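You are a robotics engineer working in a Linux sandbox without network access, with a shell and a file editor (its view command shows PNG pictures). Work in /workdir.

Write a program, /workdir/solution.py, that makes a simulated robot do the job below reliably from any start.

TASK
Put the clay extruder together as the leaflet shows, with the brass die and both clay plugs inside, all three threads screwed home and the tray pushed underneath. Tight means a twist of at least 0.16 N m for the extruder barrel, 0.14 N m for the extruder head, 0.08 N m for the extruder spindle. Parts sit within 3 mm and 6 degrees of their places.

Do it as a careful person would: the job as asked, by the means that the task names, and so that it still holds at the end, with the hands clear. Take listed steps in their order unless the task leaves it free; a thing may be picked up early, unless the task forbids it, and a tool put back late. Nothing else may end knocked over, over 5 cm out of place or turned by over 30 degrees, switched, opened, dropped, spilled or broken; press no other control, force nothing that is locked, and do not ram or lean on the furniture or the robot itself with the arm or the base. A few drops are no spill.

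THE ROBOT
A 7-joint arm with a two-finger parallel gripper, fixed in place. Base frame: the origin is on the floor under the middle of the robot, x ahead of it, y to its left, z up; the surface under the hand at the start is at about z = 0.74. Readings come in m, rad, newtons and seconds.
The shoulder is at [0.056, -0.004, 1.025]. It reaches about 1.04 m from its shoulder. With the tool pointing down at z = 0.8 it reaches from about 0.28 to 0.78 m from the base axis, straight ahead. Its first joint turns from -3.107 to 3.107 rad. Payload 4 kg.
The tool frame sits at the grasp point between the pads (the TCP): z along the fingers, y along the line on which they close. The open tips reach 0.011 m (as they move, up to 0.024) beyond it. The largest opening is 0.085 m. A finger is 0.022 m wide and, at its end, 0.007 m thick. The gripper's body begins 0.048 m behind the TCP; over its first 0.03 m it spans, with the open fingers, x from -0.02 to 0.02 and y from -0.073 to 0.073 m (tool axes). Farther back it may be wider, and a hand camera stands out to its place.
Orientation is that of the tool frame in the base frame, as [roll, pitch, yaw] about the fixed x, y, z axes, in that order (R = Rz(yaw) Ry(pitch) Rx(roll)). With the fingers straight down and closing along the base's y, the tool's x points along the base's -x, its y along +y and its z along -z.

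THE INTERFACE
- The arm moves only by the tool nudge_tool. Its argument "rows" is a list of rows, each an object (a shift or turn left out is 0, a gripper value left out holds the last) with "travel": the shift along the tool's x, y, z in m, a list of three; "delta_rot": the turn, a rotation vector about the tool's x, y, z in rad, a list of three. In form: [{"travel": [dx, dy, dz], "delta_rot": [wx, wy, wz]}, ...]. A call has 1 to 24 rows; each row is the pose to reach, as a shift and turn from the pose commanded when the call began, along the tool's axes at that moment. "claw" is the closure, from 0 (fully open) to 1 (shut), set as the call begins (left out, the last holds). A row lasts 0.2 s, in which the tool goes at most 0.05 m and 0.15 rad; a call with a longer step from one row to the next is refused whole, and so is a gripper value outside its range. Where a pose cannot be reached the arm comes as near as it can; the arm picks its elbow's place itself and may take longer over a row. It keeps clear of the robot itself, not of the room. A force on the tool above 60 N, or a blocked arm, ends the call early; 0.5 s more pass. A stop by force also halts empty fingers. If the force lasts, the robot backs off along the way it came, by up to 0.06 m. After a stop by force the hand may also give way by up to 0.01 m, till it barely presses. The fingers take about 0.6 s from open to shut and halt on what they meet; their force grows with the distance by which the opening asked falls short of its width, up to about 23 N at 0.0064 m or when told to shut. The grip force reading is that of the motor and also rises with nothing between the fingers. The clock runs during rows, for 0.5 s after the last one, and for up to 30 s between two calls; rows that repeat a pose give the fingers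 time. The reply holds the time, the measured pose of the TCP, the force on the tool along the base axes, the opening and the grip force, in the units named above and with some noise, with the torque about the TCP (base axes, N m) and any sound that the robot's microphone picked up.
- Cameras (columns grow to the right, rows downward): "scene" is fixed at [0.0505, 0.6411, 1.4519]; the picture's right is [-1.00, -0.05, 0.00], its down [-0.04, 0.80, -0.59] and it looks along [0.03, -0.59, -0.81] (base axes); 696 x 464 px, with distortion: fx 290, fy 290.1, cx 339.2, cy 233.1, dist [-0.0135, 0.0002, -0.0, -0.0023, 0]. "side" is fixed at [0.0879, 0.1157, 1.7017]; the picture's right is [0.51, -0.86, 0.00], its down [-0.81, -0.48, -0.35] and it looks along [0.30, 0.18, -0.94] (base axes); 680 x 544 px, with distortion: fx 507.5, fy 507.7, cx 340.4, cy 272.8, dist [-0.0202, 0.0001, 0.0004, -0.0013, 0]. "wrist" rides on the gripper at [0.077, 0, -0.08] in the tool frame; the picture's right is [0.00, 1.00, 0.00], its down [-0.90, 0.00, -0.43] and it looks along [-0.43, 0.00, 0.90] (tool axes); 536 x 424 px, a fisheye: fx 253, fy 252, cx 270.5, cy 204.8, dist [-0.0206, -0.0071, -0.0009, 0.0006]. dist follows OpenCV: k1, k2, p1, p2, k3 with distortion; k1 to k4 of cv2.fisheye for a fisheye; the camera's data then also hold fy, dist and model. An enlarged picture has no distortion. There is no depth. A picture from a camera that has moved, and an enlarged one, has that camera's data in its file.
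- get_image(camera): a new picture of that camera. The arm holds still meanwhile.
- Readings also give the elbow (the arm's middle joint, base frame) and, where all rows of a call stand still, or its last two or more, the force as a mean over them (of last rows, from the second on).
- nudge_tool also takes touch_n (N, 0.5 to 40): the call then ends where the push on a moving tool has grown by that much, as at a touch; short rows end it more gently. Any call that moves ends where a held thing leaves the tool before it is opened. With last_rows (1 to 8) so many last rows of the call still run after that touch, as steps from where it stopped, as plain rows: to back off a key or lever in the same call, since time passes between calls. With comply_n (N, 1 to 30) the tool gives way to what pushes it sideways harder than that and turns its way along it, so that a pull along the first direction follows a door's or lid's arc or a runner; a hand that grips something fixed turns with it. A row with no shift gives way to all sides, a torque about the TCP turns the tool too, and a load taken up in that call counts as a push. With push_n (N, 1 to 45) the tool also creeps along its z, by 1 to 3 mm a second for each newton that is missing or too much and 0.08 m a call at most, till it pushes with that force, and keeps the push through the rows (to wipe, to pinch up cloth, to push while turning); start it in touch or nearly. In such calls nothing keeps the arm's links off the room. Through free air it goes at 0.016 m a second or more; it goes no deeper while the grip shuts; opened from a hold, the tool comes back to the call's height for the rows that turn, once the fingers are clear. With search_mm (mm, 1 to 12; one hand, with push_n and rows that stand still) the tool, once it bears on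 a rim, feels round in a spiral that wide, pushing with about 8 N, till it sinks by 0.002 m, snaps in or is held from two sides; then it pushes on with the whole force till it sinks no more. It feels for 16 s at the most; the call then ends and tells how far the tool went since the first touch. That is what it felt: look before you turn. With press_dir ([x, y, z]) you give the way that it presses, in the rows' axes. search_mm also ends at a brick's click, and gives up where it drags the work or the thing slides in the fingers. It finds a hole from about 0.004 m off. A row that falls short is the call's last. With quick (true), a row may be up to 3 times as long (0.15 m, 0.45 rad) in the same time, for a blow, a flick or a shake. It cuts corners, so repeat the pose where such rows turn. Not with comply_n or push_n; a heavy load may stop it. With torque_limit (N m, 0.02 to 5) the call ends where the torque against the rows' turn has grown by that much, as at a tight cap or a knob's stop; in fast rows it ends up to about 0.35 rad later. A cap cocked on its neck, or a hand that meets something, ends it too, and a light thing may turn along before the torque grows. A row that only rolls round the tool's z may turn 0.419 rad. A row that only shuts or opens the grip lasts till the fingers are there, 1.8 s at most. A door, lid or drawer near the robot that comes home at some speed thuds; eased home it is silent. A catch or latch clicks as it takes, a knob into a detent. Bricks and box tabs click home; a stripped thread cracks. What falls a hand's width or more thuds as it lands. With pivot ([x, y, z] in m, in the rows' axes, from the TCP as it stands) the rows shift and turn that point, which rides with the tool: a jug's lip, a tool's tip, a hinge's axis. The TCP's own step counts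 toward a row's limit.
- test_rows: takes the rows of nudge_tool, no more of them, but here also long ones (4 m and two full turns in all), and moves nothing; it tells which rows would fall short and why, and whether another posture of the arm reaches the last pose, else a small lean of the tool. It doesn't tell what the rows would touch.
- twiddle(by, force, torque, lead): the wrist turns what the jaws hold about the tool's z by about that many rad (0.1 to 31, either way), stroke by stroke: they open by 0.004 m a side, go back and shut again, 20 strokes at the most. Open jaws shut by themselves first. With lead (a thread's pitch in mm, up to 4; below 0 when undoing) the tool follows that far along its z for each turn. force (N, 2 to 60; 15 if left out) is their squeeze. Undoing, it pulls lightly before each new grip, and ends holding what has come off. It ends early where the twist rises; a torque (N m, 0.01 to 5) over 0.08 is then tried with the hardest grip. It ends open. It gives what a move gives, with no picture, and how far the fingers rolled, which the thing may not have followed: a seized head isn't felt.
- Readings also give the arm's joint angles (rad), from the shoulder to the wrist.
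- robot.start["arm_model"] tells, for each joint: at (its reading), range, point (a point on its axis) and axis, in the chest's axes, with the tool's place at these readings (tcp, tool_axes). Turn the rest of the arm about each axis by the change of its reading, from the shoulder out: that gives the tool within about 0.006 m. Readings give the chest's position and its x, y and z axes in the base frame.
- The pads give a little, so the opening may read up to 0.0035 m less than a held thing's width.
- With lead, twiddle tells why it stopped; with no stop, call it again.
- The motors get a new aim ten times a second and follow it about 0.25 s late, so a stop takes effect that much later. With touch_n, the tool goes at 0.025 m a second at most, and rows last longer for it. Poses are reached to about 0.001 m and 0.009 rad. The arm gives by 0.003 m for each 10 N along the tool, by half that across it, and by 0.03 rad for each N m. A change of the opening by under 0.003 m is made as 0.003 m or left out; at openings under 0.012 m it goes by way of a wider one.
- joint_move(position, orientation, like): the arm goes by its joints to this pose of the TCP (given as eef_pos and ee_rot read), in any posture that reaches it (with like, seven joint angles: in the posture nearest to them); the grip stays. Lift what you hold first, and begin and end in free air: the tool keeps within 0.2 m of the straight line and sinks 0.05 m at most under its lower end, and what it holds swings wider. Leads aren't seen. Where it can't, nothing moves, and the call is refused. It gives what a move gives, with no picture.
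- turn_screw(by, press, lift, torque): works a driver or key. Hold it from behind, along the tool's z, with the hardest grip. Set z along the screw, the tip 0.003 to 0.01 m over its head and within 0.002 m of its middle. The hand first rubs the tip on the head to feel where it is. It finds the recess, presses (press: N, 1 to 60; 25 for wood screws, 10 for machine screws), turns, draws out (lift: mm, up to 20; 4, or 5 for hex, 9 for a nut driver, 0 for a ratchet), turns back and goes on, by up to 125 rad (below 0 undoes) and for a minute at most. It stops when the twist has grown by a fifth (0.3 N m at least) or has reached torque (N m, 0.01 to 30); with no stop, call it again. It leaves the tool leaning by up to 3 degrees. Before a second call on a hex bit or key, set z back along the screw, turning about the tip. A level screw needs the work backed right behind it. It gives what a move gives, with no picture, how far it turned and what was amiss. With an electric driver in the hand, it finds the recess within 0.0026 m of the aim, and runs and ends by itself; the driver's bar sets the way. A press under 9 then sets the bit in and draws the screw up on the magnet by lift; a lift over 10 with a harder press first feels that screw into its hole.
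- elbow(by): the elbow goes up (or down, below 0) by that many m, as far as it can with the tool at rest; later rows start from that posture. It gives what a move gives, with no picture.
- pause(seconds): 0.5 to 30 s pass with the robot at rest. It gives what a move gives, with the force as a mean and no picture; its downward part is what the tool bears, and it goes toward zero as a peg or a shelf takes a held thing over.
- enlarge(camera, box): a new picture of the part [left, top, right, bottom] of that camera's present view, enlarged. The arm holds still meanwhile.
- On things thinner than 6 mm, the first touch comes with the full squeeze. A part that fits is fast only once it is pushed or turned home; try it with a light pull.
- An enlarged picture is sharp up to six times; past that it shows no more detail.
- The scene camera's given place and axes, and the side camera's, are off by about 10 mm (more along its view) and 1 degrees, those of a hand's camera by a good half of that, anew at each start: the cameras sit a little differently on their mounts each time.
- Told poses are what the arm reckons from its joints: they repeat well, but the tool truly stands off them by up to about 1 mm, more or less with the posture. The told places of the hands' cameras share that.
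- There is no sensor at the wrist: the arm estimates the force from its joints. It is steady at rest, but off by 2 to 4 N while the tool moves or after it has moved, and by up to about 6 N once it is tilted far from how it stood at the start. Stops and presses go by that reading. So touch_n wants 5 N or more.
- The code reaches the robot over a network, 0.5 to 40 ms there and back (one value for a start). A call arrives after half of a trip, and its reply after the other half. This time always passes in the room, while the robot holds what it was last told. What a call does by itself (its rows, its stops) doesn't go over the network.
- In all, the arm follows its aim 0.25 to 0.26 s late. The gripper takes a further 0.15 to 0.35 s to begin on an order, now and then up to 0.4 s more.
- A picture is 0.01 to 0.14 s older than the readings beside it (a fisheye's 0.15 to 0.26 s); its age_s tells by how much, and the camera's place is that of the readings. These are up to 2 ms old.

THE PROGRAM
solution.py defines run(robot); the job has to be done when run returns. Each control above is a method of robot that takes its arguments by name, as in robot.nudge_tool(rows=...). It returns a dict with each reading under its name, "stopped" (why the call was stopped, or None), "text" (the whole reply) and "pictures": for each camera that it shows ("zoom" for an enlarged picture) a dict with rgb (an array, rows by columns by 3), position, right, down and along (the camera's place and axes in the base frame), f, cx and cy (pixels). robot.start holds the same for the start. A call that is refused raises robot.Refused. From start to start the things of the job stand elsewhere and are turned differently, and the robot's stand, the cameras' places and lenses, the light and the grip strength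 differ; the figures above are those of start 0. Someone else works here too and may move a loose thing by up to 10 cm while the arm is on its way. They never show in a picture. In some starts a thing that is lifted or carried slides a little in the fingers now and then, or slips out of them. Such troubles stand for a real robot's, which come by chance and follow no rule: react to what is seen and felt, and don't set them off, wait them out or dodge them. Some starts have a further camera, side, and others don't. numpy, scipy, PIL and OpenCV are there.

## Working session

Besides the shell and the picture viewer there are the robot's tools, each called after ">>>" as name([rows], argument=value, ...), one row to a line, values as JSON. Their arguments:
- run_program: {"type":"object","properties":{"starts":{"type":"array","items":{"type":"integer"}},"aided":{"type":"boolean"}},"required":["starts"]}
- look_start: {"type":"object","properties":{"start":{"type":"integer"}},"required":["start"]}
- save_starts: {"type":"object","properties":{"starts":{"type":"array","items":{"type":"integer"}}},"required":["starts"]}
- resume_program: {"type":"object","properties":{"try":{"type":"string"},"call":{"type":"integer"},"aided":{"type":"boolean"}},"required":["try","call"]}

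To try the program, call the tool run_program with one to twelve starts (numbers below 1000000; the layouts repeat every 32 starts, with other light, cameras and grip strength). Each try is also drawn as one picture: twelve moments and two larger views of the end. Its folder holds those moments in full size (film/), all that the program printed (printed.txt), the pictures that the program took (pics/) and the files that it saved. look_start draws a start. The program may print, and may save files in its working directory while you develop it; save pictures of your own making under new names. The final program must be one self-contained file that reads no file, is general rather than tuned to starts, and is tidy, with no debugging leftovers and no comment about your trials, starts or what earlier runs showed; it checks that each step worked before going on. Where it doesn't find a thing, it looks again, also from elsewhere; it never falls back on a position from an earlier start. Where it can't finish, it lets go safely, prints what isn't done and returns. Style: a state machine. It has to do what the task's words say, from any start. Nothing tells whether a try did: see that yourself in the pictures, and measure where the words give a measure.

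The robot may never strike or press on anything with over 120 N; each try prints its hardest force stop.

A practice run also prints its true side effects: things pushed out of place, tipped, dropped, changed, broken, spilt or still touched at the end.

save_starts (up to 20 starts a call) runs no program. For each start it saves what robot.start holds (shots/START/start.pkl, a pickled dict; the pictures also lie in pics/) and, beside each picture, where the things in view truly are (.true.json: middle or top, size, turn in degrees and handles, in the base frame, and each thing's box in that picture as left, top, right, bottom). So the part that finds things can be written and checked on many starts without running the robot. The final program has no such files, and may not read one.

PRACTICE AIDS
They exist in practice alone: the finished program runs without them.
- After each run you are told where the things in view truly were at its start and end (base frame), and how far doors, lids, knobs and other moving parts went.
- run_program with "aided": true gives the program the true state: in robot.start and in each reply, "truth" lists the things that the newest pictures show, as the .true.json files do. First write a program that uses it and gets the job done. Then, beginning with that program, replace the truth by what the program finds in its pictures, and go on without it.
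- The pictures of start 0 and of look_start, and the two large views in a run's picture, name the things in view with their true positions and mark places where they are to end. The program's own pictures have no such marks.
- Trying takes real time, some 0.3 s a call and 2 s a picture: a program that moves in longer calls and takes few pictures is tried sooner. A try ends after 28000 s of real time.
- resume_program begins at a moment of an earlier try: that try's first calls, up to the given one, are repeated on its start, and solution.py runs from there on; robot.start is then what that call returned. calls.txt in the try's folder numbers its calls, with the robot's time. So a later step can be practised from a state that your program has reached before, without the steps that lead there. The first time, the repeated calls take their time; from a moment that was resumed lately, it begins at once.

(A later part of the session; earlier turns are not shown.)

```bash
cd /workdir && cat ev.sh && grep -h "miss " runs/025_start*/log.txt | grep -v tray | awk '{print}' | sort -k3 -n | tail -30; echo; ./ev.sh 025_start374 '== FETCH plug' 90
```

```text
#!/bin/bash
# ev.sh run [from-regex] [lines]: events only
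f=$(ls -d runs/$1*)/log.txt
sed -n "/${2:-.}/,\$p" $f | grep -v '^CKPT' | awk '/^#/{n=$1; if($0~/twidd/){sub(/ \[.* q \[/," q [");sub(/mean force: \[[^]]*\]/,"");print} else if($0~/heard/){print n,"heard",$NF}; next} /^==/{print $0,n;next} {print}' | grep -v '^eef_pos\|^ee_rot\|^ft_force\|^mean force\|^moment\|^width\|^gripper_f\|^joint\|^elbow\|^chest\|^stopped in' | sed 's/np.float64//g; s/array//g; s/  */ /g; s/\([0-9]\.[0-9][0-9][0-9]\)[0-9]*/\1/g' | cut -c1-190 | head -${3:-70}
miss 4.713157183220821 0.0007561896609510977
miss 4.720152710230515 0.0013445634280945858
miss 4.770427394222522 0.0022360679029643582
miss 4.862722026010293 0.0022360679029643582
miss 4.8047426288698 0.003866248152684815
miss 4.4184269676707 0.003906914108548241
miss 4.80474262886985 0.003973349121218506
miss 4.517800199452544 0.0048947077994312815
miss 4.518978370024134 0.009376313496409246
miss 4.518978370024103 0.009425000172262834

== FETCH plug 
take plug lean 8 0.79 [ 0.705 -0.923 0.529] tilt 0.2 0.3
hold plug 0.72 33 0.72 35 [-0.4 -0.1 0.8 -0. 0.1 -0. ] [-0.4 -0.1 0.9 -0. 0.1 -0. ]
== INSERT plug #197
share 0.712
sight barrel 0.72 65 [ 0.5 -2.3 1. ]
hold plug 0.66 24 0.66 28 [-0.1 -0.3 0.1 0. -0.2 0. ] [-0.1 -0.3 0. 0. -0.2 0. ]
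insert plug foot 131.124 lowest 132
== CHECK plug #205
sight barrel 0.72 119 [-0.3 -1.3 0.6]
check plug 0.87 39 foot 74.45 seat 74 tilt 0.0 [0.5 1.4] least 0.6
== FETCH plug #208
take plug lean 8 0.36 [ 0.074 -1.661 0.265] tilt 27.6 24.2
hold plug 0.3 -11 0.52 5 [-1.9 -0.1 -0.6 0.8 -1.9 -0.1] [ 1.4 -1.8 -6.4 5.1 -33.5 -0.7]
== INSERT plug #216
SETBACK the plug cannot be brought to its place as it is held
== RECOVER plug #216
refind stand 0.71 125 [ 0.774 -0.790 -1.428]
== INSERT plug #219
SETBACK the plug cannot be brought to its place as it is held
== RECOVER plug #219
refind stand 0.72 130 [-0.149 1.438 -0.799]
== INSERT plug #222
SETBACK the plug cannot be brought to its place as it is held
== RECOVER plug #222
== SURVEY plug #228
refind stand 0.63 98 [ 0.908 -2.272 -0.162]
survey boards [(([0.7 , 0.134, 0.740]), 133), (([0.312, 0.549, 0.739]), 137)] clutter [2065, 1599]
identify blue [0.170 0.528] [('other die', (0.76), 57)] T 0 [0.176 0.527 0.759]
identify red [0.459 0.222] [('head', (0.6), 64), ('other die', (0.27), -13)] T 1 [0.458 0.217 0.751]
identify red [0.290 0.414] [('head', (0.17), -40), ('other die', (0.67), 47)] T 0 [0.298 0.409 0.759]
identify yellow [0.769 0.124] [('tray', (0.62), 104), ('die', (0.11), -32)] T 1 [0.767 0.116 0.761]
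identify green [0.325 0.633] [('piston', (0.72), 89)] T 0 [0.329 0.630 0.765]
identify grey [0.409 0.429 ] [('barrel', (0.11), -64), ('spindle', (0.25), -27), ('plug', (0.69), 35)] T 0 [0.408 0.426 0.751]
identify grey [0.656 0.170] [('barrel', (0.27), -24), ('spindle', (0.54), 39), ('plug', (0.26), -11)] T 0 [0.647 0.185 0.785]
== FETCH plug #253
take plug lean 8 0.8 [-1.442 0.933 0.822] tilt 0.3 0.1
hold plug 0.73 32 0.73 36 [-0.4 -0.8 -0.3 0.5 0. 0.1] [-0.4 -0.8 -0.3 0.6 0. 0.1]
== INSERT plug #263
share 0.702
sight barrel 0.73 62 [-1.5 0.9 0.4]
hold plug 0.71 22 0.7 34 [-0.3 0.6 4.4 -0.4 0.5 -0.1] [-0.4 0.6 4.6 -0.4 0.6 -0.1]
insert plug foot 131.722 lowest 132
== CHECK plug #272
sight barrel 0.72 119 [-1.2 1.4 0.8]
check plug 0.88 53 foot 97.37 seat 97 tilt 0.3 [-0.7 0.9] least 0.6
== FETCH piston #275
take piston lean 8 0.87 [ 0.895 -0.432 -0.649] tilt 0.2 0.5
hold piston 0.63 31 0.52 17 [-0.1 -0.4 -0.6 0.4 0. 0.1] [-1.4 -0.4 1.1 0.1 -0.6 0. ]
== INSERT piston #283
share 0.663
sight barrel 0.75 65 [ 0.4 -1.4 0.9]
hold piston 0.75 41 0.75 43 [-0.1 0.2 -0.1 -0.2 -0. -0. ] [-0.1 0.2 -0.1 -0.2 -0. -0. ]
insert piston foot 132.714 lowest 133
== CHECK piston #294
sight barrel 0.73 116 [-1.1 -0.2 0.7]
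check piston 0.91 72 foot 121.34 seat 120 tilt 0.2 [0.3 0.8] least 0.6
== FETCH head #297
take head lean 0 0.47 [-0.509 3.239 0.161] tilt 1.2 0.6
hold head 0.45 17 0.46 24 [-0. -0.4 -0.8 -0. 0.4 0. ] [ 0.2 -0.4 -1.2 -0.1 0.4 0. ]
== INSERT head #306
share 0.554
sight barrel 0.73 56 [ 1.3 -0.5 0.7]
hold head 0.44 15 0.43 21 [-0.3 -0.1 0.2 0.1 0.2 -0. ] [ 0.4 -0.4 -1.2 0.7 0. -0. ]
first stop 141.409
insert head foot 141.409 lowest 133.5
searched foot 138.921 stopped in row 3: it sank and bears again, or is held from two sides; the commanded pose is now the measured one
== SCREW head #317
#318 636.5/895 twidd 0 {'by': 6.9, 'lead': 1.5, 'torque': 0.23} q [ 0.74 1.03 0.4 0.68 -0.32 1.49 -2.36] | fingers rolled: 6.894 | strokes: 3
#322 667.9/940 twidd 0 {'by': 6.9, 'lead': 1.5, 'torque': 0.23} q [ 0.73 1.01 0.38 0.72 -0.32 1.44 -2.34] | fingers rolled: 6.894 | strokes: 3
#327 706.3/996 twidd 0 {'by': 6.9, 'lead': 1.5, 'torque': 0.23} q [ 0.56 1.01 -0.17 0.72 0.14 1.41 0.4 ] | fingers rolled: 4.869 | strokes: 4 | stopped: the twist at the wrist rose to the to
== CHECK head #330
sight barrel 0.69 37 [0.6 0.9 0. ]
check head 0.56 54 foot 131.21 seat 132 tilt 0.9 [0.2 1. ] least 0.33
== FETCH spindle #333
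take spindle lean 8 0.64 [ 1.573 -1.145 0.992] tilt 0.3 0.4
hold spindle 0.51 16 0.55 23 [-0.5 -0.8 -0.2 0.5 -0.4 0.1] [-1.1 -0.8 -0.5 0.4 -1.7 0.1]
== INSERT spindle #341
share 0.823
sight head 0.52 29 [ 0.7 -1.8 -0.4]
hold spindle 0.44 8 0.47 13 [ 0.1 0.3 -0.6 -0. -0.1 -0. ] [-0.6 0.4 -0.6 -0.2 -1.3 -0. ]
miss 4.713 0.000
insert spindle foot 156.194 lowest 151.5
miss 4.720 0.001
== CHECK spindle #349
sight head 0.48 32 [-0. 0.6 -0.1]
check spindle 0.62 48 foot 155.09 seat 144 tilt 0.4 [-0.6 -0.7] least 0.33
== REGRIP spindle #352
sight spindle 0.51 21 [ 0.3 -1.9 0.2]
== SCREW spindle #357
```

```bash
cd /workdir && cat src/50_plan.py src/55_survey.py
```

```text
# ---------------------------------------------------------------- planning

@dataclass
class Grip:
    hold: Pose          # the part in the tool's frame
    width: float
    cost: float = 0.0

    opening = property(lambda self: self.width + (16 if self.width > 5 * MM else 10) * MM)
    lean = property(lambda self: angle_between(self.hold.z, -UP))


def pinch_grip(point, width, inset, lean, spin=0.0, offset=0.0):
    """The grip round a point of the part, with the camera toward the bearing spin."""
    tool = Pose.of(point, -UP, heading(spin)) @ pitched(lean)
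    tool = backed(tool, fingertip(width) - inset).shifted(offset * np.sign(np.sin(2 * lean)) * tool.x)
    return Grip(tool.inverse(), width)


def grips(kind):
    """Round parts are held across their axis; the tray by an end wall, from either side."""
    found = []
    for rank, pinch in enumerate(kind.pinches):
        for lean, spin in product(pinch.leans, (0, np.pi) if kind.shape is TRAY else (0,)):
            point = np.array([0, -53.7 * (kind.shape is TRAY), pinch.height])
            grip = pinch_grip(point * MM, pinch.width * MM, pinch.inset * MM, lean * DEG, spin,
                              pinch.offset * MM)
            grip.cost = 0.3 * rank + 0.012 * abs(abs(lean) - abs(pinch.leans[0])) + 0.05 * (lean < 0)
            found.append(grip)
    return found


class Planner:
    LEAST_GAP = 2.5 * MM
    LEAST_SLACK = 0.06
    MOST_ROLL = 3.0
    BACK = 0.07
    LIFT = 0.04
    VERGE = 0.055       # the strip along the table's edge that a load is kept off
    STEP = np.array([0.035, 0.035, 0.06, 0.05, 0.1, 0.08, 0.15])

    def __init__(self, kinematics, scene):
        self.kinematics = kinematics
        self.scene = scene

    def ease(self, room, stations):
        """How well the arm can take these (tool pose, opening) pairs: 0 for not at all, up to 2."""
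        slack = min(self.kinematics.slack(self.kinematics.solve(tool)) for tool, _ in stations)
        if slack < self.LEAST_SLACK:
            return 0.0
        gap = np.inf
        for tool, opening in stations:
            gap = min(gap, room.gap(tool, opening))
            if gap < self.LEAST_GAP:
                return 0.0
        return 1.2 * np.tanh(gap / (10 * MM)) + 0.8 * np.tanh(slack / 0.4)

    def grasp_ease(self, room, tool, grip):
        """The ease of taking a part at this tool pose, or of leaving it there."""
        return self.ease(room, [(tool, grip.opening), (tool, grip.width),
                                (backed(tool, 0.025), grip.opening),
                                (backed(tool, self.BACK), grip.opening),
                                (tool.shifted(self.LIFT * UP), grip.width)])

    def best_tool(self, room, poses, grip, roll=0.0):
        """(ease, tool pose) for the easiest of a part's poses, best with the last joint near roll."""
        rated = []
        for pose in poses:
            tool = pose @ grip.hold.inverse()
            ease = self.grasp_ease(room, tool, grip) * (1 - 0.8 * tool.y[2] ** 2)
            if ease:
                ease /= 1 + 0.03 * abs(self.kinematics.solve(tool)[6] - roll)
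            rated.append((ease, tool))
        return max(rated, key=lambda entry: entry[0])

    def picks(self, thing):
        """The (ease, grip, tool pose) with which the thing can be taken, the best first."""
        room, poses = self.scene.room(thing), thing.alike()
        rated = [(grip, *self.best_tool(room, poses, grip)) for grip in grips(thing.kind)]
        return sorted([(ease, grip, tool) for grip, ease, tool in rated if ease],
                      key=lambda pick: pick[1].cost - pick[0])

    def direct_pick(self, thing, goals):
        """The best (grip, tool pose) that serves to take the thing and bring it to a goal, or None."""
        room, rated = self.scene.room(thing), []
        for ease, grip, tool in self.picks(thing):
            least = min(ease, self.best_tool(room, goals, grip)[0])
            if least:
                rated.append((least + 0.2 * ease - grip.cost, grip, tool))
        return max(rated, key=lambda entry: entry[0])[1:] if rated else None

    def free_spots(self, thing):
        """Level places with room round them and within easy reach, the best first."""
        scene, base, radius = self.scene, self.kinematics.base, thing.shape.size / 2
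        spots = Chart.GRID[::7, ::7].reshape(-1, 3)
        out = np.linalg.norm((spots - base)[:, :2], axis=1)
        spots = spots[(out > 0.38) & (out < 0.66) & (depth_inside(scene.table, spots) > radius + 0.02)]
        ring = np.array([(radius + 8 * MM) * heading(angle) for angle in np.arange(0, 6.2, 0.39)])
        spots = spots[np.ptp(scene.floor(spots[:, None] + ring), axis=1) == 0]
        others = scene.room(thing).points[::7, :2]
        gaps = np.array([np.linalg.norm(others - spot[:2], axis=1).min() - radius for spot in spots])
        cost = (np.linalg.norm((spots - thing.centre)[:, :2], axis=1) - 4 * np.minimum(gaps, 0.07)
                + np.abs(np.linalg.norm((spots - base)[:, :2], axis=1) - 0.53))
        return [spots[k] for k in np.argsort(cost) if gaps[k] > 0.015][:30:3]

    def berth(self, thing, grip, tilts):
        """A tool pose at which the thing, held in the grip, can be set down, or None."""
        room, spots = self.scene.room(thing), self.free_spots(thing)
        for tilt, spot in product(tilts, spots):
            outward, poses = bearing(spot - self.kinematics.base), []
            for way in either_way(80, 110, 140) if tilt else (0,):
                pose = spun(outward + way * DEG) @ pitched(tilt * DEG)
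                pose = pose.shifted(spot - pose.outer(thing.shape.middle))
                poses += all_round(self.scene.resting(thing.shape, pose).shifted(1 * MM * UP))
            ease, tool = self.best_tool(room, poses, grip)
            if ease > 0.5:
                return tool
        return None

    def roundabout_pick(self, thing):
        """A (grip, tool pose) with which the thing can be laid down more handily, or None."""
        picks = self.picks(thing)
        for tilt, (_, grip, tool) in product(thing.kind.set_downs, picks):
            if self.berth(thing, grip, [tilt]):
                return grip, tool
        return None

    def stand_shift(self):
        """A clear slide that brings the stand in reach of the upright hand, if it needs and has one."""
        scene, kinematics = self.scene, self.kinematics
        outward = bearing(scene.stand.p - kinematics.base)

        def reaches(shift):
            tool = Pose.of(scene.stand.p + shift + 0.27 * UP, -UP, heading(outward))
            return kinematics.slack(kinematics.solve(tool)) > 2 * self.LEAST_SLACK

        if reaches(0):
            return None
        others = scene.stand.inner(np.vstack([thing.points for thing in scene.loose]
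                                             + [board.outer(BOARD.points) for board in scene.boards]))[:, :2]

        def gap(shift):
            return (np.abs(others - (shift @ scene.stand.R)[:2]) - STAND.high[:2]).max(1).min()

        shifts = []
        for way in range(-60, 61, 10):
            shift = np.zeros(3)
            while not reaches(shift + 8 * MM * heading(outward)) and np.linalg.norm(shift) < 0.15:
                further = shift - 3 * MM * heading(outward + way * DEG)
                if gap(further) < min(5 * MM, gap(np.zeros(3)) - 0.5 * MM):
                    break
                shift = further
            shifts.append(shift)
        best = min(shifts, key=lambda shift: shift @ heading(outward) + 0.3 * np.linalg.norm(shift))
        return best if np.linalg.norm(best) > 5 * MM else None

    def raised(self, pose, height, roll):
        """Joint angles for the pose lifted to a height and drawn in or out; the last one is near roll."""
        inward = -heading(bearing(pose.p - self.kinematics.base))
        for pull in (0, 0.03, -0.03, 0.06, -0.06, 0.1, -0.1, 0.16):
            joints = self.kinematics.solve(pose.at_height(max(height, pose.p[2])).shifted(pull * inward))
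            if joints is not None:
                joints[0] = min(joints[0], self.kinematics.most_swivel(joints) - 0.04)
                joints[6] = np.clip(roll + wrap(joints[6] - roll), -self.MOST_ROLL, self.MOST_ROLL)
            if self.kinematics.slack(joints) > 0.02:
                return joints
        return None

    def climb(self, pose, height, roll):
        """Joint angles for the stages of a straight way up from the pose."""
        stages = [*np.arange(pose.p[2], height - 0.015, 0.04), height]
        return [self.raised(pose, z, roll) for z in stages]

    def detours(self, start, goal, load):
        """Poses over the table by way of which a load may stay low; None stands for the direct way."""
        back = (start.p - goal.p) * [1, 1, 0]
        if load is None or np.linalg.norm(back) < 0.16:
            return [None]
        vias = [goal.shifted(distance * heading(bearing(back) + angle * DEG))
                for angle in (0, *either_way(25, 50)) for distance in (0.11, 0.15)]
        aside = [via for via in vias[2:] if depth_inside(self.scene.table, via.outer(load)) > 0.035]
        return vias[:2] + [None] + aside

    def paths(self, start, joints, goal, load):
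        """Ways from start to goal as lists of tool poses, the lowest first."""
        first, last = (self.kinematics.solve(pose) for pose in (start, goal))
        first = joints.copy() if first is None else first
        first[6] = joints[6] + wrap(first[6] - joints[6])
        heights = (0, *np.arange(min(start.p[2], goal.p[2]) + 0.02, 1.2, 0.025))
        for height, via in product(heights, self.detours(start, goal, load)):
            stops = [first, *self.climb(start, height, first[6])]
            if via:
                stops += self.climb(via.at_height(max(height, start.p[2])), goal.p[2], last[6])
            stops += [*self.climb(goal, height, last[6])[::-1], last]
            if all(stop is not None for stop in stops):
                path = np.vstack([np.linspace(a, b, int(np.abs((b - a) / self.STEP).max()) + 2)[1:]
                                  for a, b in zip(stops, stops[1:])])
                yield [self.kinematics.chain(point)[0] for point in path[:-1]] + [goal]

    def inboard(self, poses, load):
        """The way, shifted so that the load soon comes well over the table; None if that is out of reach."""
        points = np.array([pose.outer(load) for pose in poses])
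        depth, *beside = (depth_inside(self.scene.table, points + step) for step in np.eye(4, 3, -1) * MM)
        inward = unit(np.column_stack(beside) - depth[:, None])
        covered = np.r_[0, np.cumsum(np.linalg.norm(np.diff(points, axis=0), axis=1))]
        wanted = np.minimum(depth[0] + 0.7 * covered, depth[-1] + 0.7 * (covered[-1] - covered))
        shifts = np.maximum(np.minimum(wanted, self.VERGE) - depth, 0)
        poses = [pose.shifted(shift * way) for pose, shift, way in zip(poses, shifts, inward)]
        slacks = (self.kinematics.slack(self.kinematics.solve(poses[k])) for k in np.flatnonzero(shifts))
        return poses if all(slack > 0 for slack in slacks) else None

    def route(self, start, joints, goal, clearance, load=None):
        """The lowest way that keeps clear; only near its ends may it be as tight as they are.

        Load is the middle of what the hand holds, in the tool's frame.
        """
        ends = [(start.p, clearance(start)), (goal.p, clearance(goal))]
        if self.kinematics.slack(self.kinematics.solve(goal)) < 0 or ends[1][1] < 1 * MM:
            raise Setback("a pose is out of reach")

        def needed(pose):
            return min(gap - 2 * MM + 0.2 * max(np.linalg.norm(pose.p - point) - 0.03, 0)
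                       for point, gap in ends)

        careful = [] if load is None else [(18 * MM, True), (9 * MM, True)]
        for margin, over_table in careful + [(18 * MM, False), (9 * MM, False), (2 * MM, False)]:
            for poses in self.paths(start, joints, goal, load):
                poses = self.inboard(poses, load) if over_table else poses
                if poses and all(clearance(pose) >= min(margin, needed(pose)) for pose in poses):
                    return poses
        raise Setback("no clear way for the arm")


# ---------------------------------------------------------------- moving and looking

class Worker:
    """Moves the hand clear of what is known, and looks at things."""
    MOST_AZIMUTH = 80 * DEG     # of a wide view, so that the elbow stays off the mast
    CLOSE_LOOKS = list(product((0, 45, -45, 90, -90), ((0, 25), (25, 0), (45, 15)), (0.3, 0.37)))
    STAND_LOOKS = list(product((0, 45, -45), ((0, 15), (0, 0), (25, 0), (12, -8), (40, 5)),
                               (0.3, 0.36, 0.42)))

    def __init__(self, robot):
        self.arm = Arm(robot)
        self.camera = Camera(self.arm)
        self.scene = Scene()
        self.planner = Planner(self.arm.kinematics, self.scene)
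        self.base = self.arm.kinematics.base
        self.held = None
        self.grip = None

    def hold(self, thing, grip=None):
        """Notes what the hand holds, and how; None for nothing."""
        self.held, self.grip = thing, grip or self.grip
        self.camera.load = [(thing.shape, self.grip.hold)] if thing else []

    def held_pose(self):
        return self.arm.pose @ self.grip.hold

    def clearance(self, room, tool):
        gap = room.gap(tool, self.arm.width)
        return min(gap, room.load_gap(self.held.shape, tool @ self.grip.hold)) if self.held else gap

    def perch(self):
        """A pose high over everything on the table, near the hand's present bearing."""
        outward = heading(min(bearing(self.arm.pose.p - self.base), self.MOST_AZIMUTH))
        return Pose.of(self.base + 0.42 * outward + (TABLE_Z + 0.35) * UP, -UP, outward)

    def reset_posture(self):
        """Lifts the hand straight up and sets the joints in order there."""
        arm, perch = self.arm, self.perch()
        arm.move(arm.pose.at_height(max(arm.pose.p[2], perch.p[2])))
        arm.move_joints(perch)

    def travel(self, goal):
        if self.arm.is_mirrored():
            self.reset_posture()
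        room = self.scene.room(self.held)
        load = self.grip.hold.outer(self.held.shape.middle) if self.held else None
        route = self.planner.route(self.arm.pose, self.arm.joints, goal,
                                   lambda tool: self.clearance(room, tool), load)
        stopped = self.arm.sweep(route, step=0.025 if self.held else 0.04)
        if stopped:
            raise Setback(f"the arm was stopped on its way: {stopped}")
        self.arm.elbow_up()

    def viewpoint(self, point, distance, side, lean, slant):
        """The tool pose that shows the point from a distance; angles in degrees.

        Side turns the camera from the far side of the hand, lean tips the hand outward and
        slant is the angle between the tool's z and the line of sight.
        """
        outward = bearing(point - self.base)
        upright = Pose.of(point, -UP, heading(outward + side * DEG))
        R = turn(lean * DEG * heading(outward - np.pi / 2)) @ upright.R
        ahead = self.camera.mount.p + distance * np.array([-np.sin(slant * DEG), 0, np.cos(slant * DEG)])
        return Pose(point - R @ ahead, R)

    def take_viewpoint(self, point, choices, hiders=(), size=0.04, floor=0.0):
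        """Goes to the first handy one of the (side, (lean, slant), distance) choices.

        A region of that size is to be in view, and hand and load are to stay over the floor.
        """
        room = self.scene.room(self.held)
        probes = point + 0.015 * UP + np.array([size / 2 * heading(k * np.pi / 4) for k in range(8)])

        def merit(tool):
            ease = self.planner.ease(room, [(tool, self.arm.width)])
            if not ease or tool.p[2] - 0.025 < floor:
                return 0.0
            if self.held:
                load = (tool @ self.grip.hold).outer(self.held.shape.points)
                if load[:, 2].min() < floor or self.clearance(room, tool) < 0.02:
                    return 0.0
            share = Outlook(self.camera, tool).shows(probes, hiders).mean()
            return min(ease, 1.4) / (3 - 2 * share)

        tools = [self.viewpoint(point, distance, side, *angles) for side, angles, distance in choices]
        best = max(tools, key=merit)
        if not merit(best):
            raise Setback("there is no place to look from")
        self.travel(best)

    def chart(self, azimuth, distance=0.57, angles=(12, 12)):
        point = self.base + distance * heading(min(azimuth, self.MOST_AZIMUTH)) + TABLE_Z * UP
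        self.take_viewpoint(point, [(0, angles, 0.48), (0, (angles[0] + 8, angles[1] + 8), 0.46)])
        return Chart(self.camera.wide())

    def find_stand(self):
        """Looks round for the stand. The first time, it serves to measure the camera's mount."""
        known = self.scene.stand
        first = bearing((known or self.arm.pose).p - self.base)
        for swivel in (0, -35, 35, -70, 70):
            found = patches(self.chart(first + swivel * DEG).masks["teal"], 6 * MM, 0.008)
            log('teal', [(len(p), p.mean(0)) for p in found])
            for patch in found:
                spot = np.r_[cv2.minAreaRect(np.float32(patch[:, :2]))[0], TABLE_Z]
                if np.linalg.norm((spot - self.base)[:2]) > 0.85:
                    continue
                rough = fit_stand(self.camera.close_up(spot, 0.28), Pose(spot))
                log('rough', round(rough.support, 2), round(rough.merit), rough.pose.p)
                if rough.support < 0.25:
                    continue
                if known is None:
                    self.scene.stand = self.measure_stand(levelled(rough.pose).p + 0.03 * UP)
                    return
                if self.refind_stand(Pose(spot, known.R), 0.05, 44) and self.refind_stand(self.scene.stand):
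                    return
        raise Setback("the stand is not to be seen")

    def measure_stand(self, spot):
        views = []
        with self.scene.including(Thing(KINDS["stand"], levelled(Pose(spot)))):
            for side, near in ((100, 0.21), (35, 0.26), (-35, 0.21), (-100, 0.26)):
                self.take_viewpoint(spot, product([side], [(0, 22), (10, 22), (20, 22), (30, 22)],
                                                  [near, near + 0.07]))
                views.append(self.camera.close_up(spot, 0.21))
        return calibrate(self.camera, views, spot)

    def refind_stand(self, guess, reach=8 * MM, turns=0):
        """Tells whether the stand is seen within that reach, and so many degrees, of a guess."""
        scene, point = self.scene, guess.p + 0.03 * UP
        stack = [(kind.shape, guess.shifted(height * MM * UP)) for kind, height in scene.stack]
        crown = max(thing.points[:, 2].max() for thing in scene.fixed())
        self.take_viewpoint(point, self.STAND_LOOKS, stack, 0.15, crown + 0.015)
        view = self.camera.close_up(point, 0.2 + 2 * reach)
        guesses = [guess @ spun(angle * DEG) for angle in range(-turns, turns + 1, 4)]
        fit = fit_shape(STAND, view, guesses, grid(reach), spread([4, 4, 1], [0.3, 0.3, 3]), stack)
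        log('refind stand', round(fit.support, 2), round(fit.merit), (fit.pose.p - guess.p) * 1000)
        found = fit.support > 0.45 and np.linalg.norm(fit.pose.p - guess.p) < reach
        if found:
            scene.stand = levelled(fit.pose)
        return found

    def confirm_stand(self):
        """Makes sure that the stand is where it was last seen, or finds it anew."""
        if not (self.scene.stand and self.refind_stand(self.scene.stand)):
            self.find_stand()

    def identify(self, sighting, variant):
        """Looks closely at a patch of colour. Returns the thing that it is, or None."""
        scene, eye = self.scene, sighting.chart.eye
        point = sighting.spot + unit(eye - sighting.spot) * (0.03 if sighting.colour == "grey" else 0.01)
        beside = scene.near(point)
        self.take_viewpoint(point, self.CLOSE_LOOKS[6 * (variant % 3):], beside)
        view = self.camera.close_up(point, 0.16)
        kinds = [kind for kind in KINDS.values() if sighting.colour in kind.colours]
        fits = [(find_pose(scene, kind, view, eye, sighting.spot, beside), kind) for kind in kinds]
        fit, kind = max(fits, key=lambda entry: entry[0].merit)
        log('identify', sighting.colour, sighting.spot[:2], [(k.name, round(f.support, 2), round(f.merit)) for f, k in fits], 'T', round(angle_between(fit.pose.z, UP) / DEG), fit.pose.outer(kind.shape.middle))
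        thing = Thing(kind, fit.pose)
        buried = STAND.holds(scene.stand.inner(thing.points)).mean() > 0.1
        return thing if fit.support > 0.38 and fit.merit > kind.least_merit and not buried else None

    def survey(self, wanted, variant):
        """Charts the table and finds the loose things; wanted holds the names of those still needed."""
        scene = self.scene
        self.arm.set_opening(Arm.OPENING)
        self.confirm_stand()
        offset = scene.stand.p - self.base
        azimuth = bearing(offset) + (0, 9, -9)[variant % 3] * DEG
        beyond = np.linalg.norm(offset[:2]) + 0.1
        charts = [self.chart(azimuth - 30 * DEG), self.chart(azimuth),
                  self.chart(azimuth, beyond, (32, 14)), self.chart(azimuth + 30 * DEG)]
        scene.table = find_table(charts)
        scene.boards = find_boards(charts, scene.table)
        clutter = [find_leaflet(charts[2], scene.table), find_cloth(charts, scene.table)]
        scene.clutter = np.vstack(clutter)
        scene.loose = scene.all("holder")
        known = [points for points in clutter if len(points)] + [scene.stand.outer(NECK.edges[:, :3])]
        for chart, points in product(charts, known + [thing.points for thing in scene.fixed()[1:]]):
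            chart.claim(points)
        area = cv2.dilate(Chart.area(scene.table), disc(9 * MM)) > 0
        area &= np.linalg.norm((Chart.GRID - self.base)[..., :2], axis=2) < 0.92
        log('survey', 'boards', [(b.p, round(bearing(b.x) / DEG)) for b in scene.boards], 'clutter', [len(c) for c in clutter])

        for colour in ("blue", "red", "yellow", "green", "grey"):
            for _ in range(12):
                missing = [name for name in wanted if len(scene.all(name)) < wanted.count(name)]
                if colour == "grey" and not any(colour in KINDS[name].colours for name in missing):
                    break
                sighting = next_sighting(charts, colour, area)
                if sighting is None:
                    break
                thing = self.identify(sighting, variant)
                sighting.chart.claim(sighting.spot + grid(0.02), [colour])
                if thing:
                    self.enter(thing)
                    for chart in charts:
                        chart.claim(thing.points, [colour, "grey"])

    def enter(self, thing):
        """Notes a thing, unless it is one that is known; an upright spindle stands in its holder."""
        if any(other.kind is thing.kind and np.linalg.norm(other.centre - thing.centre) < 0.02
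               for other in self.scene.loose):
            return
        self.scene.loose.append(thing)
        if thing.shape is SPINDLE and thing.tilt < 10 * DEG:
            self.scene.loose = [other for other in self.scene.loose if other.shape is not HOLDER]
            self.scene.loose.append(Thing(KINDS["holder"], thing.pose))
```

```bash
cd /workdir && grep -h "^miss " runs/025_start*/log.txt | sort -k2 -n | tail -4; grep -h "^miss " runs/025_start*/log.txt | sort -k3 -n | tail -3; echo; ./ev.sh 025_start374 '.' 62
```

```text
miss 4.770427394222522 0.0022360679029643582
miss 4.8047426288698 0.003866248152684815
miss 4.80474262886985 0.003973349121218506
miss 4.862722026010293 0.0022360679029643582
miss 4.517800199452544 0.0048947077994312815
miss 4.518978370024134 0.009376313496409246
miss 4.518978370024103 0.009425000172262834

== SURVEY die #1
teal [(1546, ([0.562 , 0.393, 0.752 ]))]
rough 0.59 134 [0.562 0.388 0.727]
calibrate [[0.59, 0.57, 0.53, 0.58], [0.7, 0.72, 0.68, 0.66]]
calibrate [[0.69, 0.73, 0.68, 0.66], [0.57, 0.56, 0.53, 0.58]]
calibrate [[0.69, 0.72, 0.67, 0.66], [0.57, 0.56, 0.53, 0.57]]
survey boards [(([0.696, 0.134, 0.739]), 133), (([0.312 , 0.551, 0.739]), 137)] clutter [2100, 2877]
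identify blue [0.172 0.528] [('other die', (0.84), 67)] T 0 [0.175 0.527 0.759]
identify red [0.299 0.410] [('head', (0.19), -44), ('other die', (0.81), 61)] T 0 [0.298 0.410 0.759]
identify red [0.473 0.228] [('head', (0.61), 66), ('other die', (0.26), -2)] T 1 [0.458 0.218 0.752]
identify yellow [0.408 0.354 ] [('tray', (0.17), -96), ('die', (0.9), 74)] T 0 [0.408 0.353 0.747]
identify yellow [0.770 0.123] [('tray', (0.69), 131), ('die', (0.13), -39)] T 1 [0.766 0.119 0.761]
identify green [0.328 0.634] [('piston', (0.74), 84)] T 0 [0.328 0.629 0.765]
identify grey [0.299 0.536] [('barrel', (0.08), -57), ('spindle', (0.12), -33), ('plug', (0.73), 45)] T 0 [0.3 0.534 0.764]
identify grey [0.550 0.342 ] [('barrel', (0.23), -27), ('spindle', (0.18), -21), ('plug', (0.35), 5)] T 77 [0.554 0.353 0.769 ]
identify grey [0.648 0.203] [('barrel', (0.2), -32), ('spindle', (0.56), 42), ('plug', (0.18), -14)] T 0 [0.648 0.184 0.785]
identify grey [0.495 0.523] [('barrel', (0.16), -51), ('spindle', (0.19), -33), ('plug', (0.53), 23)] T 20 [0.492 0.522 0.759]
identify grey [0.834 0.215] [('barrel', (0.57), 48), ('spindle', (0.38), 11), ('plug', (0.35), 5)] T 99 [0.816 0.203 0.780]
== FETCH die #44
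take die lean 0 0.87 [-0.852 1.255 0.797] tilt 0.2 0.2
hold die 0.86 55 0.85 59 [-0.1 -0.4 0. 0.1 -0.1 -0. ] [-0.1 -0.4 0. 0.1 -0.1 -0. ]
== INSERT die #52
share 0.805
SETBACK the arm was stopped on its way: stopped in row 3: the held thing left the tool; the commanded pose is now the measured one
== RECOVER die #53
refind stand 0.05 -189 [-3.521 -2.166 0.050]
teal [(1871, ([0.618, 0.390, 0.752 ]))]
rough 0.59 150 [0.621 0.390 0.735]
refind stand 0.74 208 [ 0.213 -1.242 -1.579]
refind stand 0.67 175 [ 0.426 -0.481 -0.259]
== CHECK die #66
sight stand 0.69 162 [-0.5 0.1 0.7]
check die 0.27 -11 foot 57.87 seat 59.8 tilt 0.3 [-0.9 -1.2] least 0.33
== CHECK die #70
sight stand 0.61 117 [-2. -0.3 -0.1]
check die 0.24 -13 foot 59.9 seat 59.8 tilt 0.6 [-1.4 -0.9] least 0.33
== SURVEY die #76
refind stand 0.67 176 [ 1.808 0.986 -0.443]
survey boards [(([0.312, 0.551, 0.74 ]), 137), (([0.697, 0.136, 0.740]), 134)] clutter [2100, 2931]
identify blue [0.173 0.528] [('other die', (0.87), 64)] T 0 [0.176 0.528 0.759]
identify red [0.301 0.409] [('head', (0.21), -42), ('other die', (0.84), 65)] T 1 [0.298 0.408 0.759]
identify red [0.458 0.219] [('head', (0.58), 61), ('other die', (0.23), -16)] T 1 [0.458 0.219 0.752]
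identify yellow [0.414 0.327] [('tray', (0.09), -105), ('die', (0.92), 75)] T 0 [0.42 0.330 0.747]
identify yellow [0.772 0.123] [('tray', (0.63), 107), ('die', (0.09), -40)] T 1 [0.765 0.117 0.760]
identify green [0.329 0.634] [('piston', (0.72), 85)] T 0 [0.327 0.629 0.765]
identify grey [0.650 0.195] [('barrel', (0.28), -27), ('spindle', (0.51), 37), ('plug', (0.18), -16)] T 0 [0.648 0.184 0.785]
identify grey [0.302 0.535] [('barrel', (0.1), -59), ('spindle', (0.13), -32), ('plug', (0.82), 50)] T 0 [0.298 0.535 0.764]
identify grey [0.497 0.521] [('barrel', (0.2), -49), ('spindle', (0.18), -30), ('plug', (0.59), 13)] T 28 [0.496 0.522 0.755]
identify grey [0.837 0.212] [('barrel', (0.59), 55), ('spindle', (0.39), 11), ('plug', (0.38), 12)] T 95 [0.814 0.205 0.778]
== FETCH die #110
== DRAW_STAND die #110
miss 4.518 0.009
miss 4.518 0.009
refind stand 0.68 184 [ 4.706 -0.835 -0.265 ]
== FETCH die #121
take die lean 0 0.87 [-0.385 -0.293 0.419] tilt 0.3 0.2
hold die 0.85 58 0.86 60 [-0.2 -0.2 -0.6 0.1 0.2 -0. ] [-0.2 -0.2 -0.6 0.1 0.2 -0. ]
== INSERT die #129
share 0.805
sight stand 0.61 107 [-0.7 0.4 1. ]
hold die 0.86 57 0.86 60 [-0.3 -0.1 0.2 -0. -0.1 0. ] [-0.3 -0.1 0.1 -0. -0.1 0. ]
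first stop 61.789
```

View /workdir/runs/025_start374/film.png

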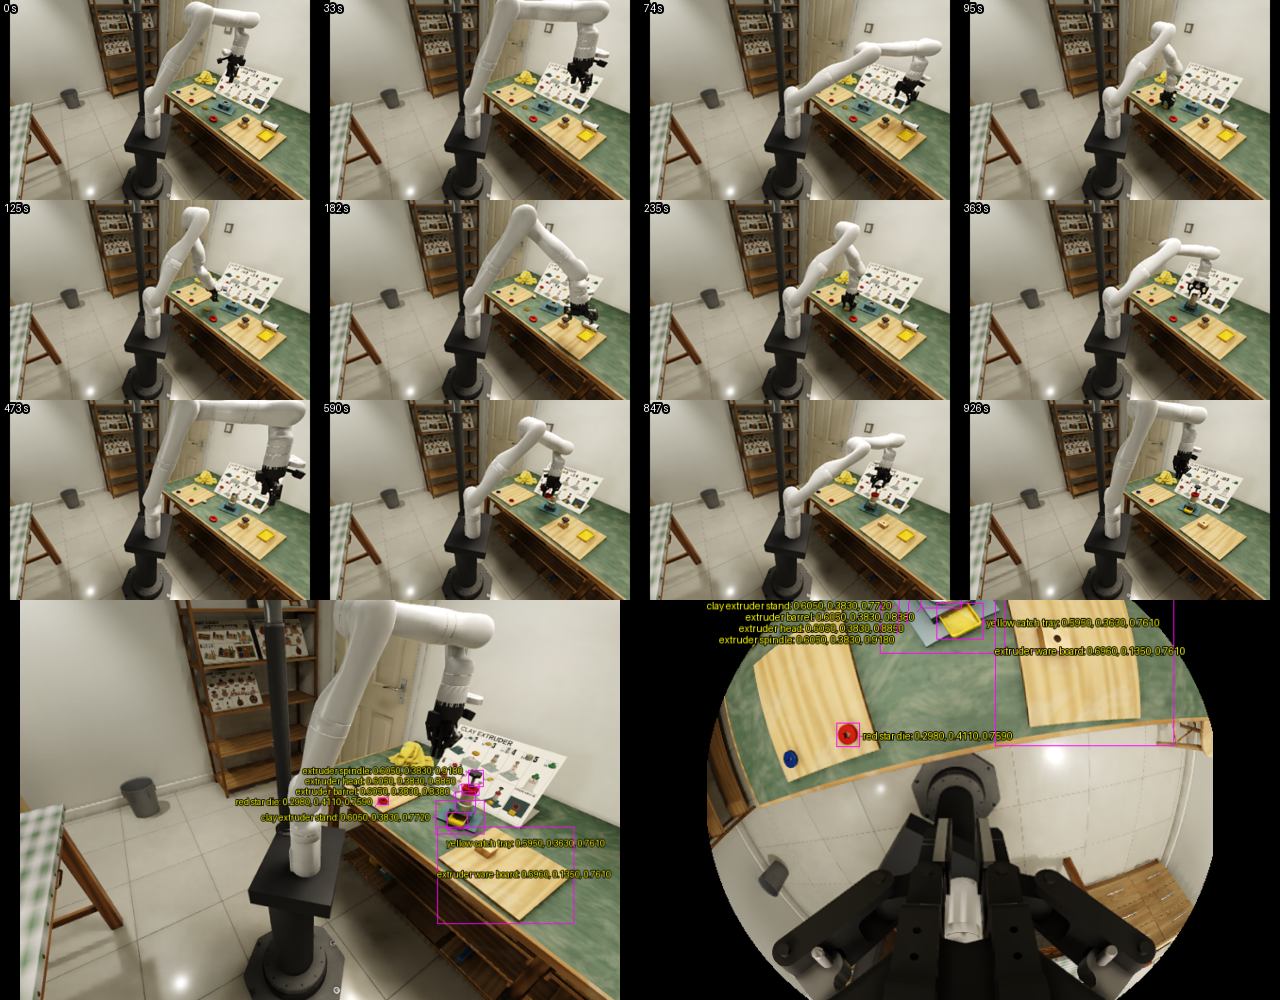

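```bash
cd /workdir && ./build.sh && wc -l solution.py && awk 'length>110{print FILENAME": "FNR": "length}' solution.py; grep -n -i 'log(\|debug\|truth\|pickle\|open(\|trial\|start [0-9]\|TODO' solution.py; python3 -m pyflakes solution.py 2>&1 | head; cat src/25_shapes.py src/30_cam.py
```

```text
2039 solution.py
solution.py: 1980: 113
913:    logs = np.log(view.smooth + 8)
python3.13: No module named pyflakes


# ---------------------------------------------------------------- shapes (sizes in mm)

class Region:
    """The inside of a polygon, less a thin skin."""

    def __init__(self, polygon):
        self.cell = max(0.1 * MM, np.ptp(polygon) / 1600)
        self.corner = polygon.min(0) - 10 * self.cell
        cells = np.round((polygon - self.corner) / self.cell).astype(np.int32)
        mask = cv2.fillPoly(np.zeros(cells.max(0)[::-1] + 10, np.uint8), [cells], 1)
        self.mask = cv2.erode(mask, np.ones((5, 5), np.uint8)) > 0

    def holds(self, u, v):
        column = np.clip((u - self.corner[0]) / self.cell + 0.5, 0, self.mask.shape[1] - 1)
        row = np.clip((v - self.corner[1]) / self.cell + 0.5, 0, self.mask.shape[0] - 1)
        return self.mask[row.astype(int), column.astype(int)]


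def strokes(corners, spacing=1.5 * MM):
    """Points and directions along a line through the corners."""
    corners = np.asarray(corners, float)
    legs = np.diff(corners, axis=0)
    marks = np.r_[0, np.cumsum(np.linalg.norm(legs, axis=1))]
    count = max(2, round(marks[-1] / spacing))
    at = (np.arange(count) + 0.5) / count * marks[-1]
    leg = np.searchsorted(marks, at) - 1
    return np.hstack([corners[leg] + unit(legs)[leg] * (at - marks[leg])[:, None], unit(legs)[leg]])


class Lathe:
    """A solid of revolution from its (radius, height) profile."""

    def __init__(self, profile):
        self.profile = np.array(profile, float) * MM
        self.region = Region(np.vstack([self.profile, self.profile[::-1] * [-1, 1]])
                             if self.profile[0, 0] == 0 else self.profile)
        rings = []
        for radius, z in profile:
            count = int(np.clip(8 * np.ceil(radius / 2), 0, 96))
            c, s = (f(np.arange(count) * 2 * np.pi / max(count, 1)) for f in (np.cos, np.sin))
            rings.append(np.column_stack([radius * MM * c, radius * MM * s, 0 * c + z * MM,
                                          -s, c, 0 * c]))
        self.edges = np.vstack(rings)

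    def holds(self, points):
        return self.region.holds(np.hypot(points[..., 0], points[..., 1]), points[..., 2])

    def outline(self, eye):
        lines = [self.edges]
        for (r0, z0), (r1, z1) in zip(self.profile, self.profile[1:]):
            if z1 - z0 > 3.5 * MM and np.hypot(*eye[:2]) > 1.2 * r0 and abs(r1 - r0) < 1 * MM:
                for side in (-1, 1):
                    out = heading(bearing(eye) + side * np.arccos(r0 / np.hypot(*eye[:2])))
                    lines.append(strokes([r0 * out + z0 * UP, r1 * out + z1 * UP], 1 * MM))
        return np.vstack(lines)


class Prism:
    """An upright solid on a polygon, with a bevel round its top, less the prism cut out of it."""

    def __init__(self, polygon, low, high, bevel=0.0, cut=None):
        polygon = np.array(polygon, float) * MM
        top = polygon - bevel * MM * np.sign(polygon - polygon.mean(0))
        self.low, self.shoulder, self.high = low * MM, (high - bevel) * MM, high * MM
        self.region, self.cut = Region(polygon), cut
        loops = [(polygon, self.low), (polygon, self.shoulder)] + [(top, self.high)] * bool(bevel)
        lines = [strokes([[*corner, z] for corner in [*loop, loop[0]]], 2 * MM) for loop, z in loops]
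        if len(polygon) == 4:
            lines += [strokes([[*c, self.low], [*c, self.shoulder]], 2 * MM) for c in polygon]
        self.edges = np.vstack(lines + ([cut.edges] if cut else []))

    def holds(self, points):
        x, y, z = np.moveaxis(points, -1, 0)
        inside = (z > self.low + 0.2 * MM) & (z < self.shoulder - 0.2 * MM) & self.region.holds(x, y)
        return inside & ~self.cut.holds(points) if self.cut else inside

    def outline(self, eye):
        return self.edges


def rectangle(x0, x1, y0, y1):
    return [(x0, y0), (x1, y0), (x1, y1), (x0, y1)]


def rounded(half_x, half_y, radius):
    return [(sx * (half_x - radius) + radius * np.cos(a), sy * (half_y - radius) + radius * np.sin(a))
            for k, (sx, sy) in enumerate([(1, 1), (-1, 1), (-1, -1), (1, -1)])
            for a in (k + np.linspace(0, 1, 5)) * np.pi / 2]


def lobed(radius, depth):
    return [(radius + depth * np.cos(6 * a)) * heading(a)[:2] for a in np.arange(96) * np.pi / 48]


class Shape:
    """A thing made of solids; its foot is at z = 0."""
    STRIDE = np.r_[0.5:3:0.5, 3:12:1.0, 12:130:2.5] * MM

    def __init__(self, *solids):
        self.solids = solids
        self.points = np.vstack([solid.edges[:, :3] for solid in solids])
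        self.middle = (self.points.min(0) + self.points.max(0)) / 2
        self.size = 2 * np.linalg.norm(self.points - self.middle, axis=1).max()
        self.height = self.points[:, 2].max()
        self.low, self.high = self.points.min(0), self.points.max(0)
        steps = [np.linspace(a + 0.4 * MM, b - 0.4 * MM, int((b - a) / (4.5 * MM)) + 2)
                 for a, b in zip(self.low, self.high)]
        cells = np.stack(np.meshgrid(*steps, indexing="ij"), -1)
        filled = self.holds(cells)
        self.skin = np.vstack([self.points[::2], cells[filled & ~ndimage.binary_erosion(filled)]])

    def holds(self, points):
        return np.any([solid.holds(points) for solid in self.solids], 0)

    def outline(self, eye):
        return np.vstack([solid.outline(eye) for solid in self.solids])

    def hides(self, points, eye):
        way = unit(eye - points)
        skip = np.maximum(((self.middle - points) * way).sum(1) - self.size / 2, 0)
        stride = skip[:, None] + self.STRIDE[self.STRIDE < self.size]
        return self.holds(points[:, None] + way[:, None] * stride[..., None]).any(1)


PLATE_TOP = 10 * MM
BOARD_TOP = 12 * MM
NECK = Lathe([(22, 52), (22, 63), (21, 64), (16, 64), (15, 63), (15, 52)])
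TUNNEL = Prism(rectangle(-31, 31, -34, 32), 10, 42)
STAND = Shape(Prism(rectangle(-75, 75, -65, 65), 0, 10, 1),
              Prism(rectangle(-41, 41, -34, 40), 10, 52, 0.6, cut=TUNNEL), NECK)
DIE = Shape(Lathe([(3, 0), (14.5, 0), (14.5, 4.2), (20.5, 4.2), (20.5, 13), (19.5, 14), (3, 14)]))
BARREL = Shape(Lathe([(23.7, 0), (27.1, 0.9), (27.1, 23.3), (22, 25.3), (22, 76.5), (22, 86.6),
                      (21.1, 88), (19.4, 88), (18.3, 86.8), (18.3, 20), (22.6, 20), (22.6, 1.4)]))
PLUG = Shape(Lathe([(0, 0), (15.5, 0), (17, 1.6), (17, 21.4), (15.5, 23), (0, 23)]))
PISTON = Shape(Lathe([(0, 0), (16.5, 0), (17.55, 1.1), (17.55, 4), (17.55, 6), (17.55, 9.1),
                      (16.7, 10), (8, 10), (8, 23), (7, 24), (0, 24)]))
HEAD = Shape(Lathe([(22.6, 0), (27.4, 0), (27.4, 16), (12.4, 16), (12.4, 26), (7.3, 26),
                    (6.2, 25), (6.2, 10), (22.6, 10)]))
SPINDLE = Shape(Lathe([(0, 0), (5, 0), (6, 1), (6, 55), (0, 55)]),
                Prism(lobed(21.1, 1.75), 55, 65), Prism(lobed(19.4, 1.75), 65, 67))
TRAY = Shape(Prism(rounded(28, 55, 5.5), 0, 20, cut=Prism(rounded(25.4, 52.4, 3), 2, 20)))
HOLDER = Shape(Lathe([(0, 0), (29, 0), (29, 30), (0, 30)]))
BOARD = Shape(Prism(rectangle(-135, 135, -160, 160), 0, 12))


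def fingertip(opening):
    """How far the fingertips reach beyond the TCP."""
    return np.sqrt((57.1 * MM) ** 2 - (opening / 2 - 4.9 * MM) ** 2) - 32.5 * MM


def hand_boxes(opening, body=True):
    """Low and high corners (tool frame) of boxes round the fingers, links, palm, wrist and camera."""
    def paired(boxes):
        return np.vstack([boxes, np.array(boxes)[:, [0, 4, 2, 3, 1, 5]] * [1, -1, 1, 1, -1, 1]])

    y, tip = opening / 2 / MM, fingertip(opening) / MM
    crank = 34 * DEG - np.arcsin((y - 4.9) / 57.1)
    out, back = 37.6 + 31.8 * np.cos(crank), -77 + 31.8 * np.sin(crank)
    finger = [[-11, y, tip - 8, 11, y + 7.5, tip], [-11, y, tip - 40, 11, y + 15, tip - 7],
              [-16, y, tip - 56, 16, y + 17, tip - 38]]
    links = [[-14, 0, -100, 14, y + 32.5, tip - 44], [-14, 0, -100, 14, out, back],
             [-14, 0, -100, 14, (out + y + 40) / 2, (back + tip - 37) / 2],
             [-20, 0, -100, 20, y + 15, tip - 50]]
    palm = [[-20, -42, -100, 20, 42, -68]]
    rest = [[-42, -42, -360, 42, 42, -95], [-53, -20, -120, 0, 20, -80],
            [0, -15, -125, 98, 15, -78], [0, -46, -172, 78, 46, -128]]
    boxes = np.vstack([paired(finger), paired(links), palm + rest * body]) * MM
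    return boxes[:, :3], boxes[:, 3:]


# ---------------------------------------------------------------- the hand's camera

def picture_pose(picture):
    return Pose.of(picture["position"], np.array(picture["along"]), np.array(picture["right"]))


def project(lens, points):
    """Pixels of points that are given in the camera's frame."""
    x, y, z = np.moveaxis(np.asarray(points), -1, 0)
    if lens.get("model") == "fisheye":
        radius = np.hypot(x, y) + 1e-12
        theta = np.arctan2(radius, z)
        scale = theta * np.polyval([*lens["dist"][::-1], 1], theta ** 2) / radius
    else:
        scale = 1 / np.maximum(z, 1e-6)
    return np.stack([lens["cx"] + lens["f"] * scale * x,
                     lens["cy"] + lens.get("fy", lens["f"]) * scale * y], -1)


class Camera:
    """The wrist camera. Its mount is the camera's pose in the tool's frame."""

    def __init__(self, arm):
        self.arm = arm
        self.lens = arm.robot.get_image(camera="wrist")["pictures"]["wrist"]
        self.told_mount = arm.pose.inverse() @ picture_pose(self.lens)
        self.mount = self.told_mount
        self.load = []      # (shape, pose in the tool's frame) of what the hand holds

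    def wide(self):
        return View(self, self.arm.robot.get_image(camera="wrist")["pictures"]["wrist"])

    def close_up(self, point, size):
        """An enlarged picture of a region of that size round the point."""
        seen = (self.arm.pose @ self.mount).inner(point)
        height, width = self.lens["rgb"].shape[:2]
        half = np.clip(size / 2 * self.lens["f"] / np.linalg.norm(seen), 40, height / 2 - 1)
        u, v = np.clip(project(self.lens, seen), half, [width - half, height - half])
        box = [int(u - half), int(v - half), int(u + half), int(v + half)]
        return View(self, self.arm.robot.enlarge(camera="wrist", box=box)["pictures"]["zoom"])


class Outlook:
    """What the camera would have before it with the tool at a pose."""
    BLUR = np.array([1.5, 0, 1.5]) * MM     # how far the hand may seem to reach into the picture

    def __init__(self, camera, tool):
        self.camera = camera
        self.tool = tool
        self.lens = camera.lens
        self.told = tool @ camera.told_mount
        self.opening = camera.arm.width
        self.load = [(shape, tool @ hold) for shape, hold in camera.load]

    @property
    def eye(self):
        """The camera's pose, corrected by what is known of its mount."""
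        return self.told @ self.camera.told_mount.inverse() @ self.camera.mount

    def pixels(self, points):
        return project(self.lens, self.eye.inner(points))

    def shows(self, points, hiders=(), margin=3):
        """Which points are in the picture and not behind the hand, its load or a (shape, pose)."""
        u, v = self.pixels(points).T
        height, width = self.lens["rgb"].shape[:2]
        start = self.tool.inner(points)
        ray = self.camera.mount.p - start + 1e-9
        seen = (u > margin) & (u < width - margin) & (v > margin) & (v < height - margin)
        seen &= unit(-ray) @ self.camera.mount.z > 0.53
        for low, high in zip(*hand_boxes(self.opening, body=False)):
            a, b = (low - start) / ray, (high + self.BLUR - start) / ray
            enter, leave = np.minimum(a, b).max(1), np.maximum(a, b).min(1)
            seen &= ~((enter < leave) & (leave > 0) & (enter < 1))
        for shape, pose in [*hiders, *self.load]:
            seen[seen] = ~shape.hides(pose.inner(points[seen]), pose.inner(self.eye.p))
        return seen


class View(Outlook):
    """A picture with the pose of the tool that took it."""

    def __init__(self, camera, picture):
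        super().__init__(camera, camera.arm.pose)
        self.lens = picture
        self.told = picture_pose(picture)
        self.rgb = picture["rgb"]
        self.smooth = cv2.GaussianBlur(self.rgb.astype(np.float32), (0, 0), 0.8)

    def edges(self, shape, pose, beside=(), most=1200):
        """The shape's visible edge points (its own frame), their pixels and normals."""
        lines = shape.outline(pose.inner(self.eye.p))
        lines = lines[::len(lines) // most + 1]
        lines = lines[self.shows(pose.outer(lines[:, :3]), [(shape, pose), *beside])]
        pixels = self.pixels(pose.outer(lines[:, :3]))
        along = unit(self.pixels(pose.outer(lines[:, :3] + 0.1 * MM * lines[:, 3:])) - pixels)
        return lines[:, :3], pixels, along[:, ::-1] * [1, -1]

    def sample(self, pixels, image=None):
        maps = np.asarray(pixels, np.float32)
        return cv2.remap(self.smooth if image is None else image, maps[..., 0], maps[..., 1],
                         cv2.INTER_LINEAR, borderMode=cv2.BORDER_REPLICATE)

    def nearest_edges(self, pixels, normals, reach):
        """For each pixel: how far along its normal the likeliest edge lies, and its weight."""
        steps = np.arange(-np.ceil(reach) - 2, np.ceil(reach) + 2.1, 0.5)
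        line = pixels[:, None] + normals[:, None] * steps[:, None]
        along = 2 * normals[:, None, ::-1] * [1, -1]
        left, middle, right = (self.sample(line + k * along) for k in (-1, 0, 1))
        mean = (left + middle + right) / 3
        slope = np.linalg.norm(mean[:, 2:] - mean[:, :-2], axis=2)
        askew = np.linalg.norm(right - left, axis=2)[:, 2:-2] / 4
        before, here, after = slope[:, :-2], slope[:, 1:-1], slope[:, 2:]
        offset = steps[2:-2] + 0.25 * (before - after) / np.minimum(before - 2 * here + after, -1e-6)
        weight = here ** 2 / (here ** 2 + 3.5 ** 2) * np.clip(1.3 - 2 * askew / (here + 1e-6), 0, 1)
        weight *= (here >= before) & (here > after)
        merit = weight * here ** 0.25 * np.exp(-np.minimum((offset / reach) ** 2, 50))
        pick = np.arange(len(pixels)), merit.argmax(1)
        return np.clip(offset[pick], -3 * reach, 3 * reach), weight[pick]
```

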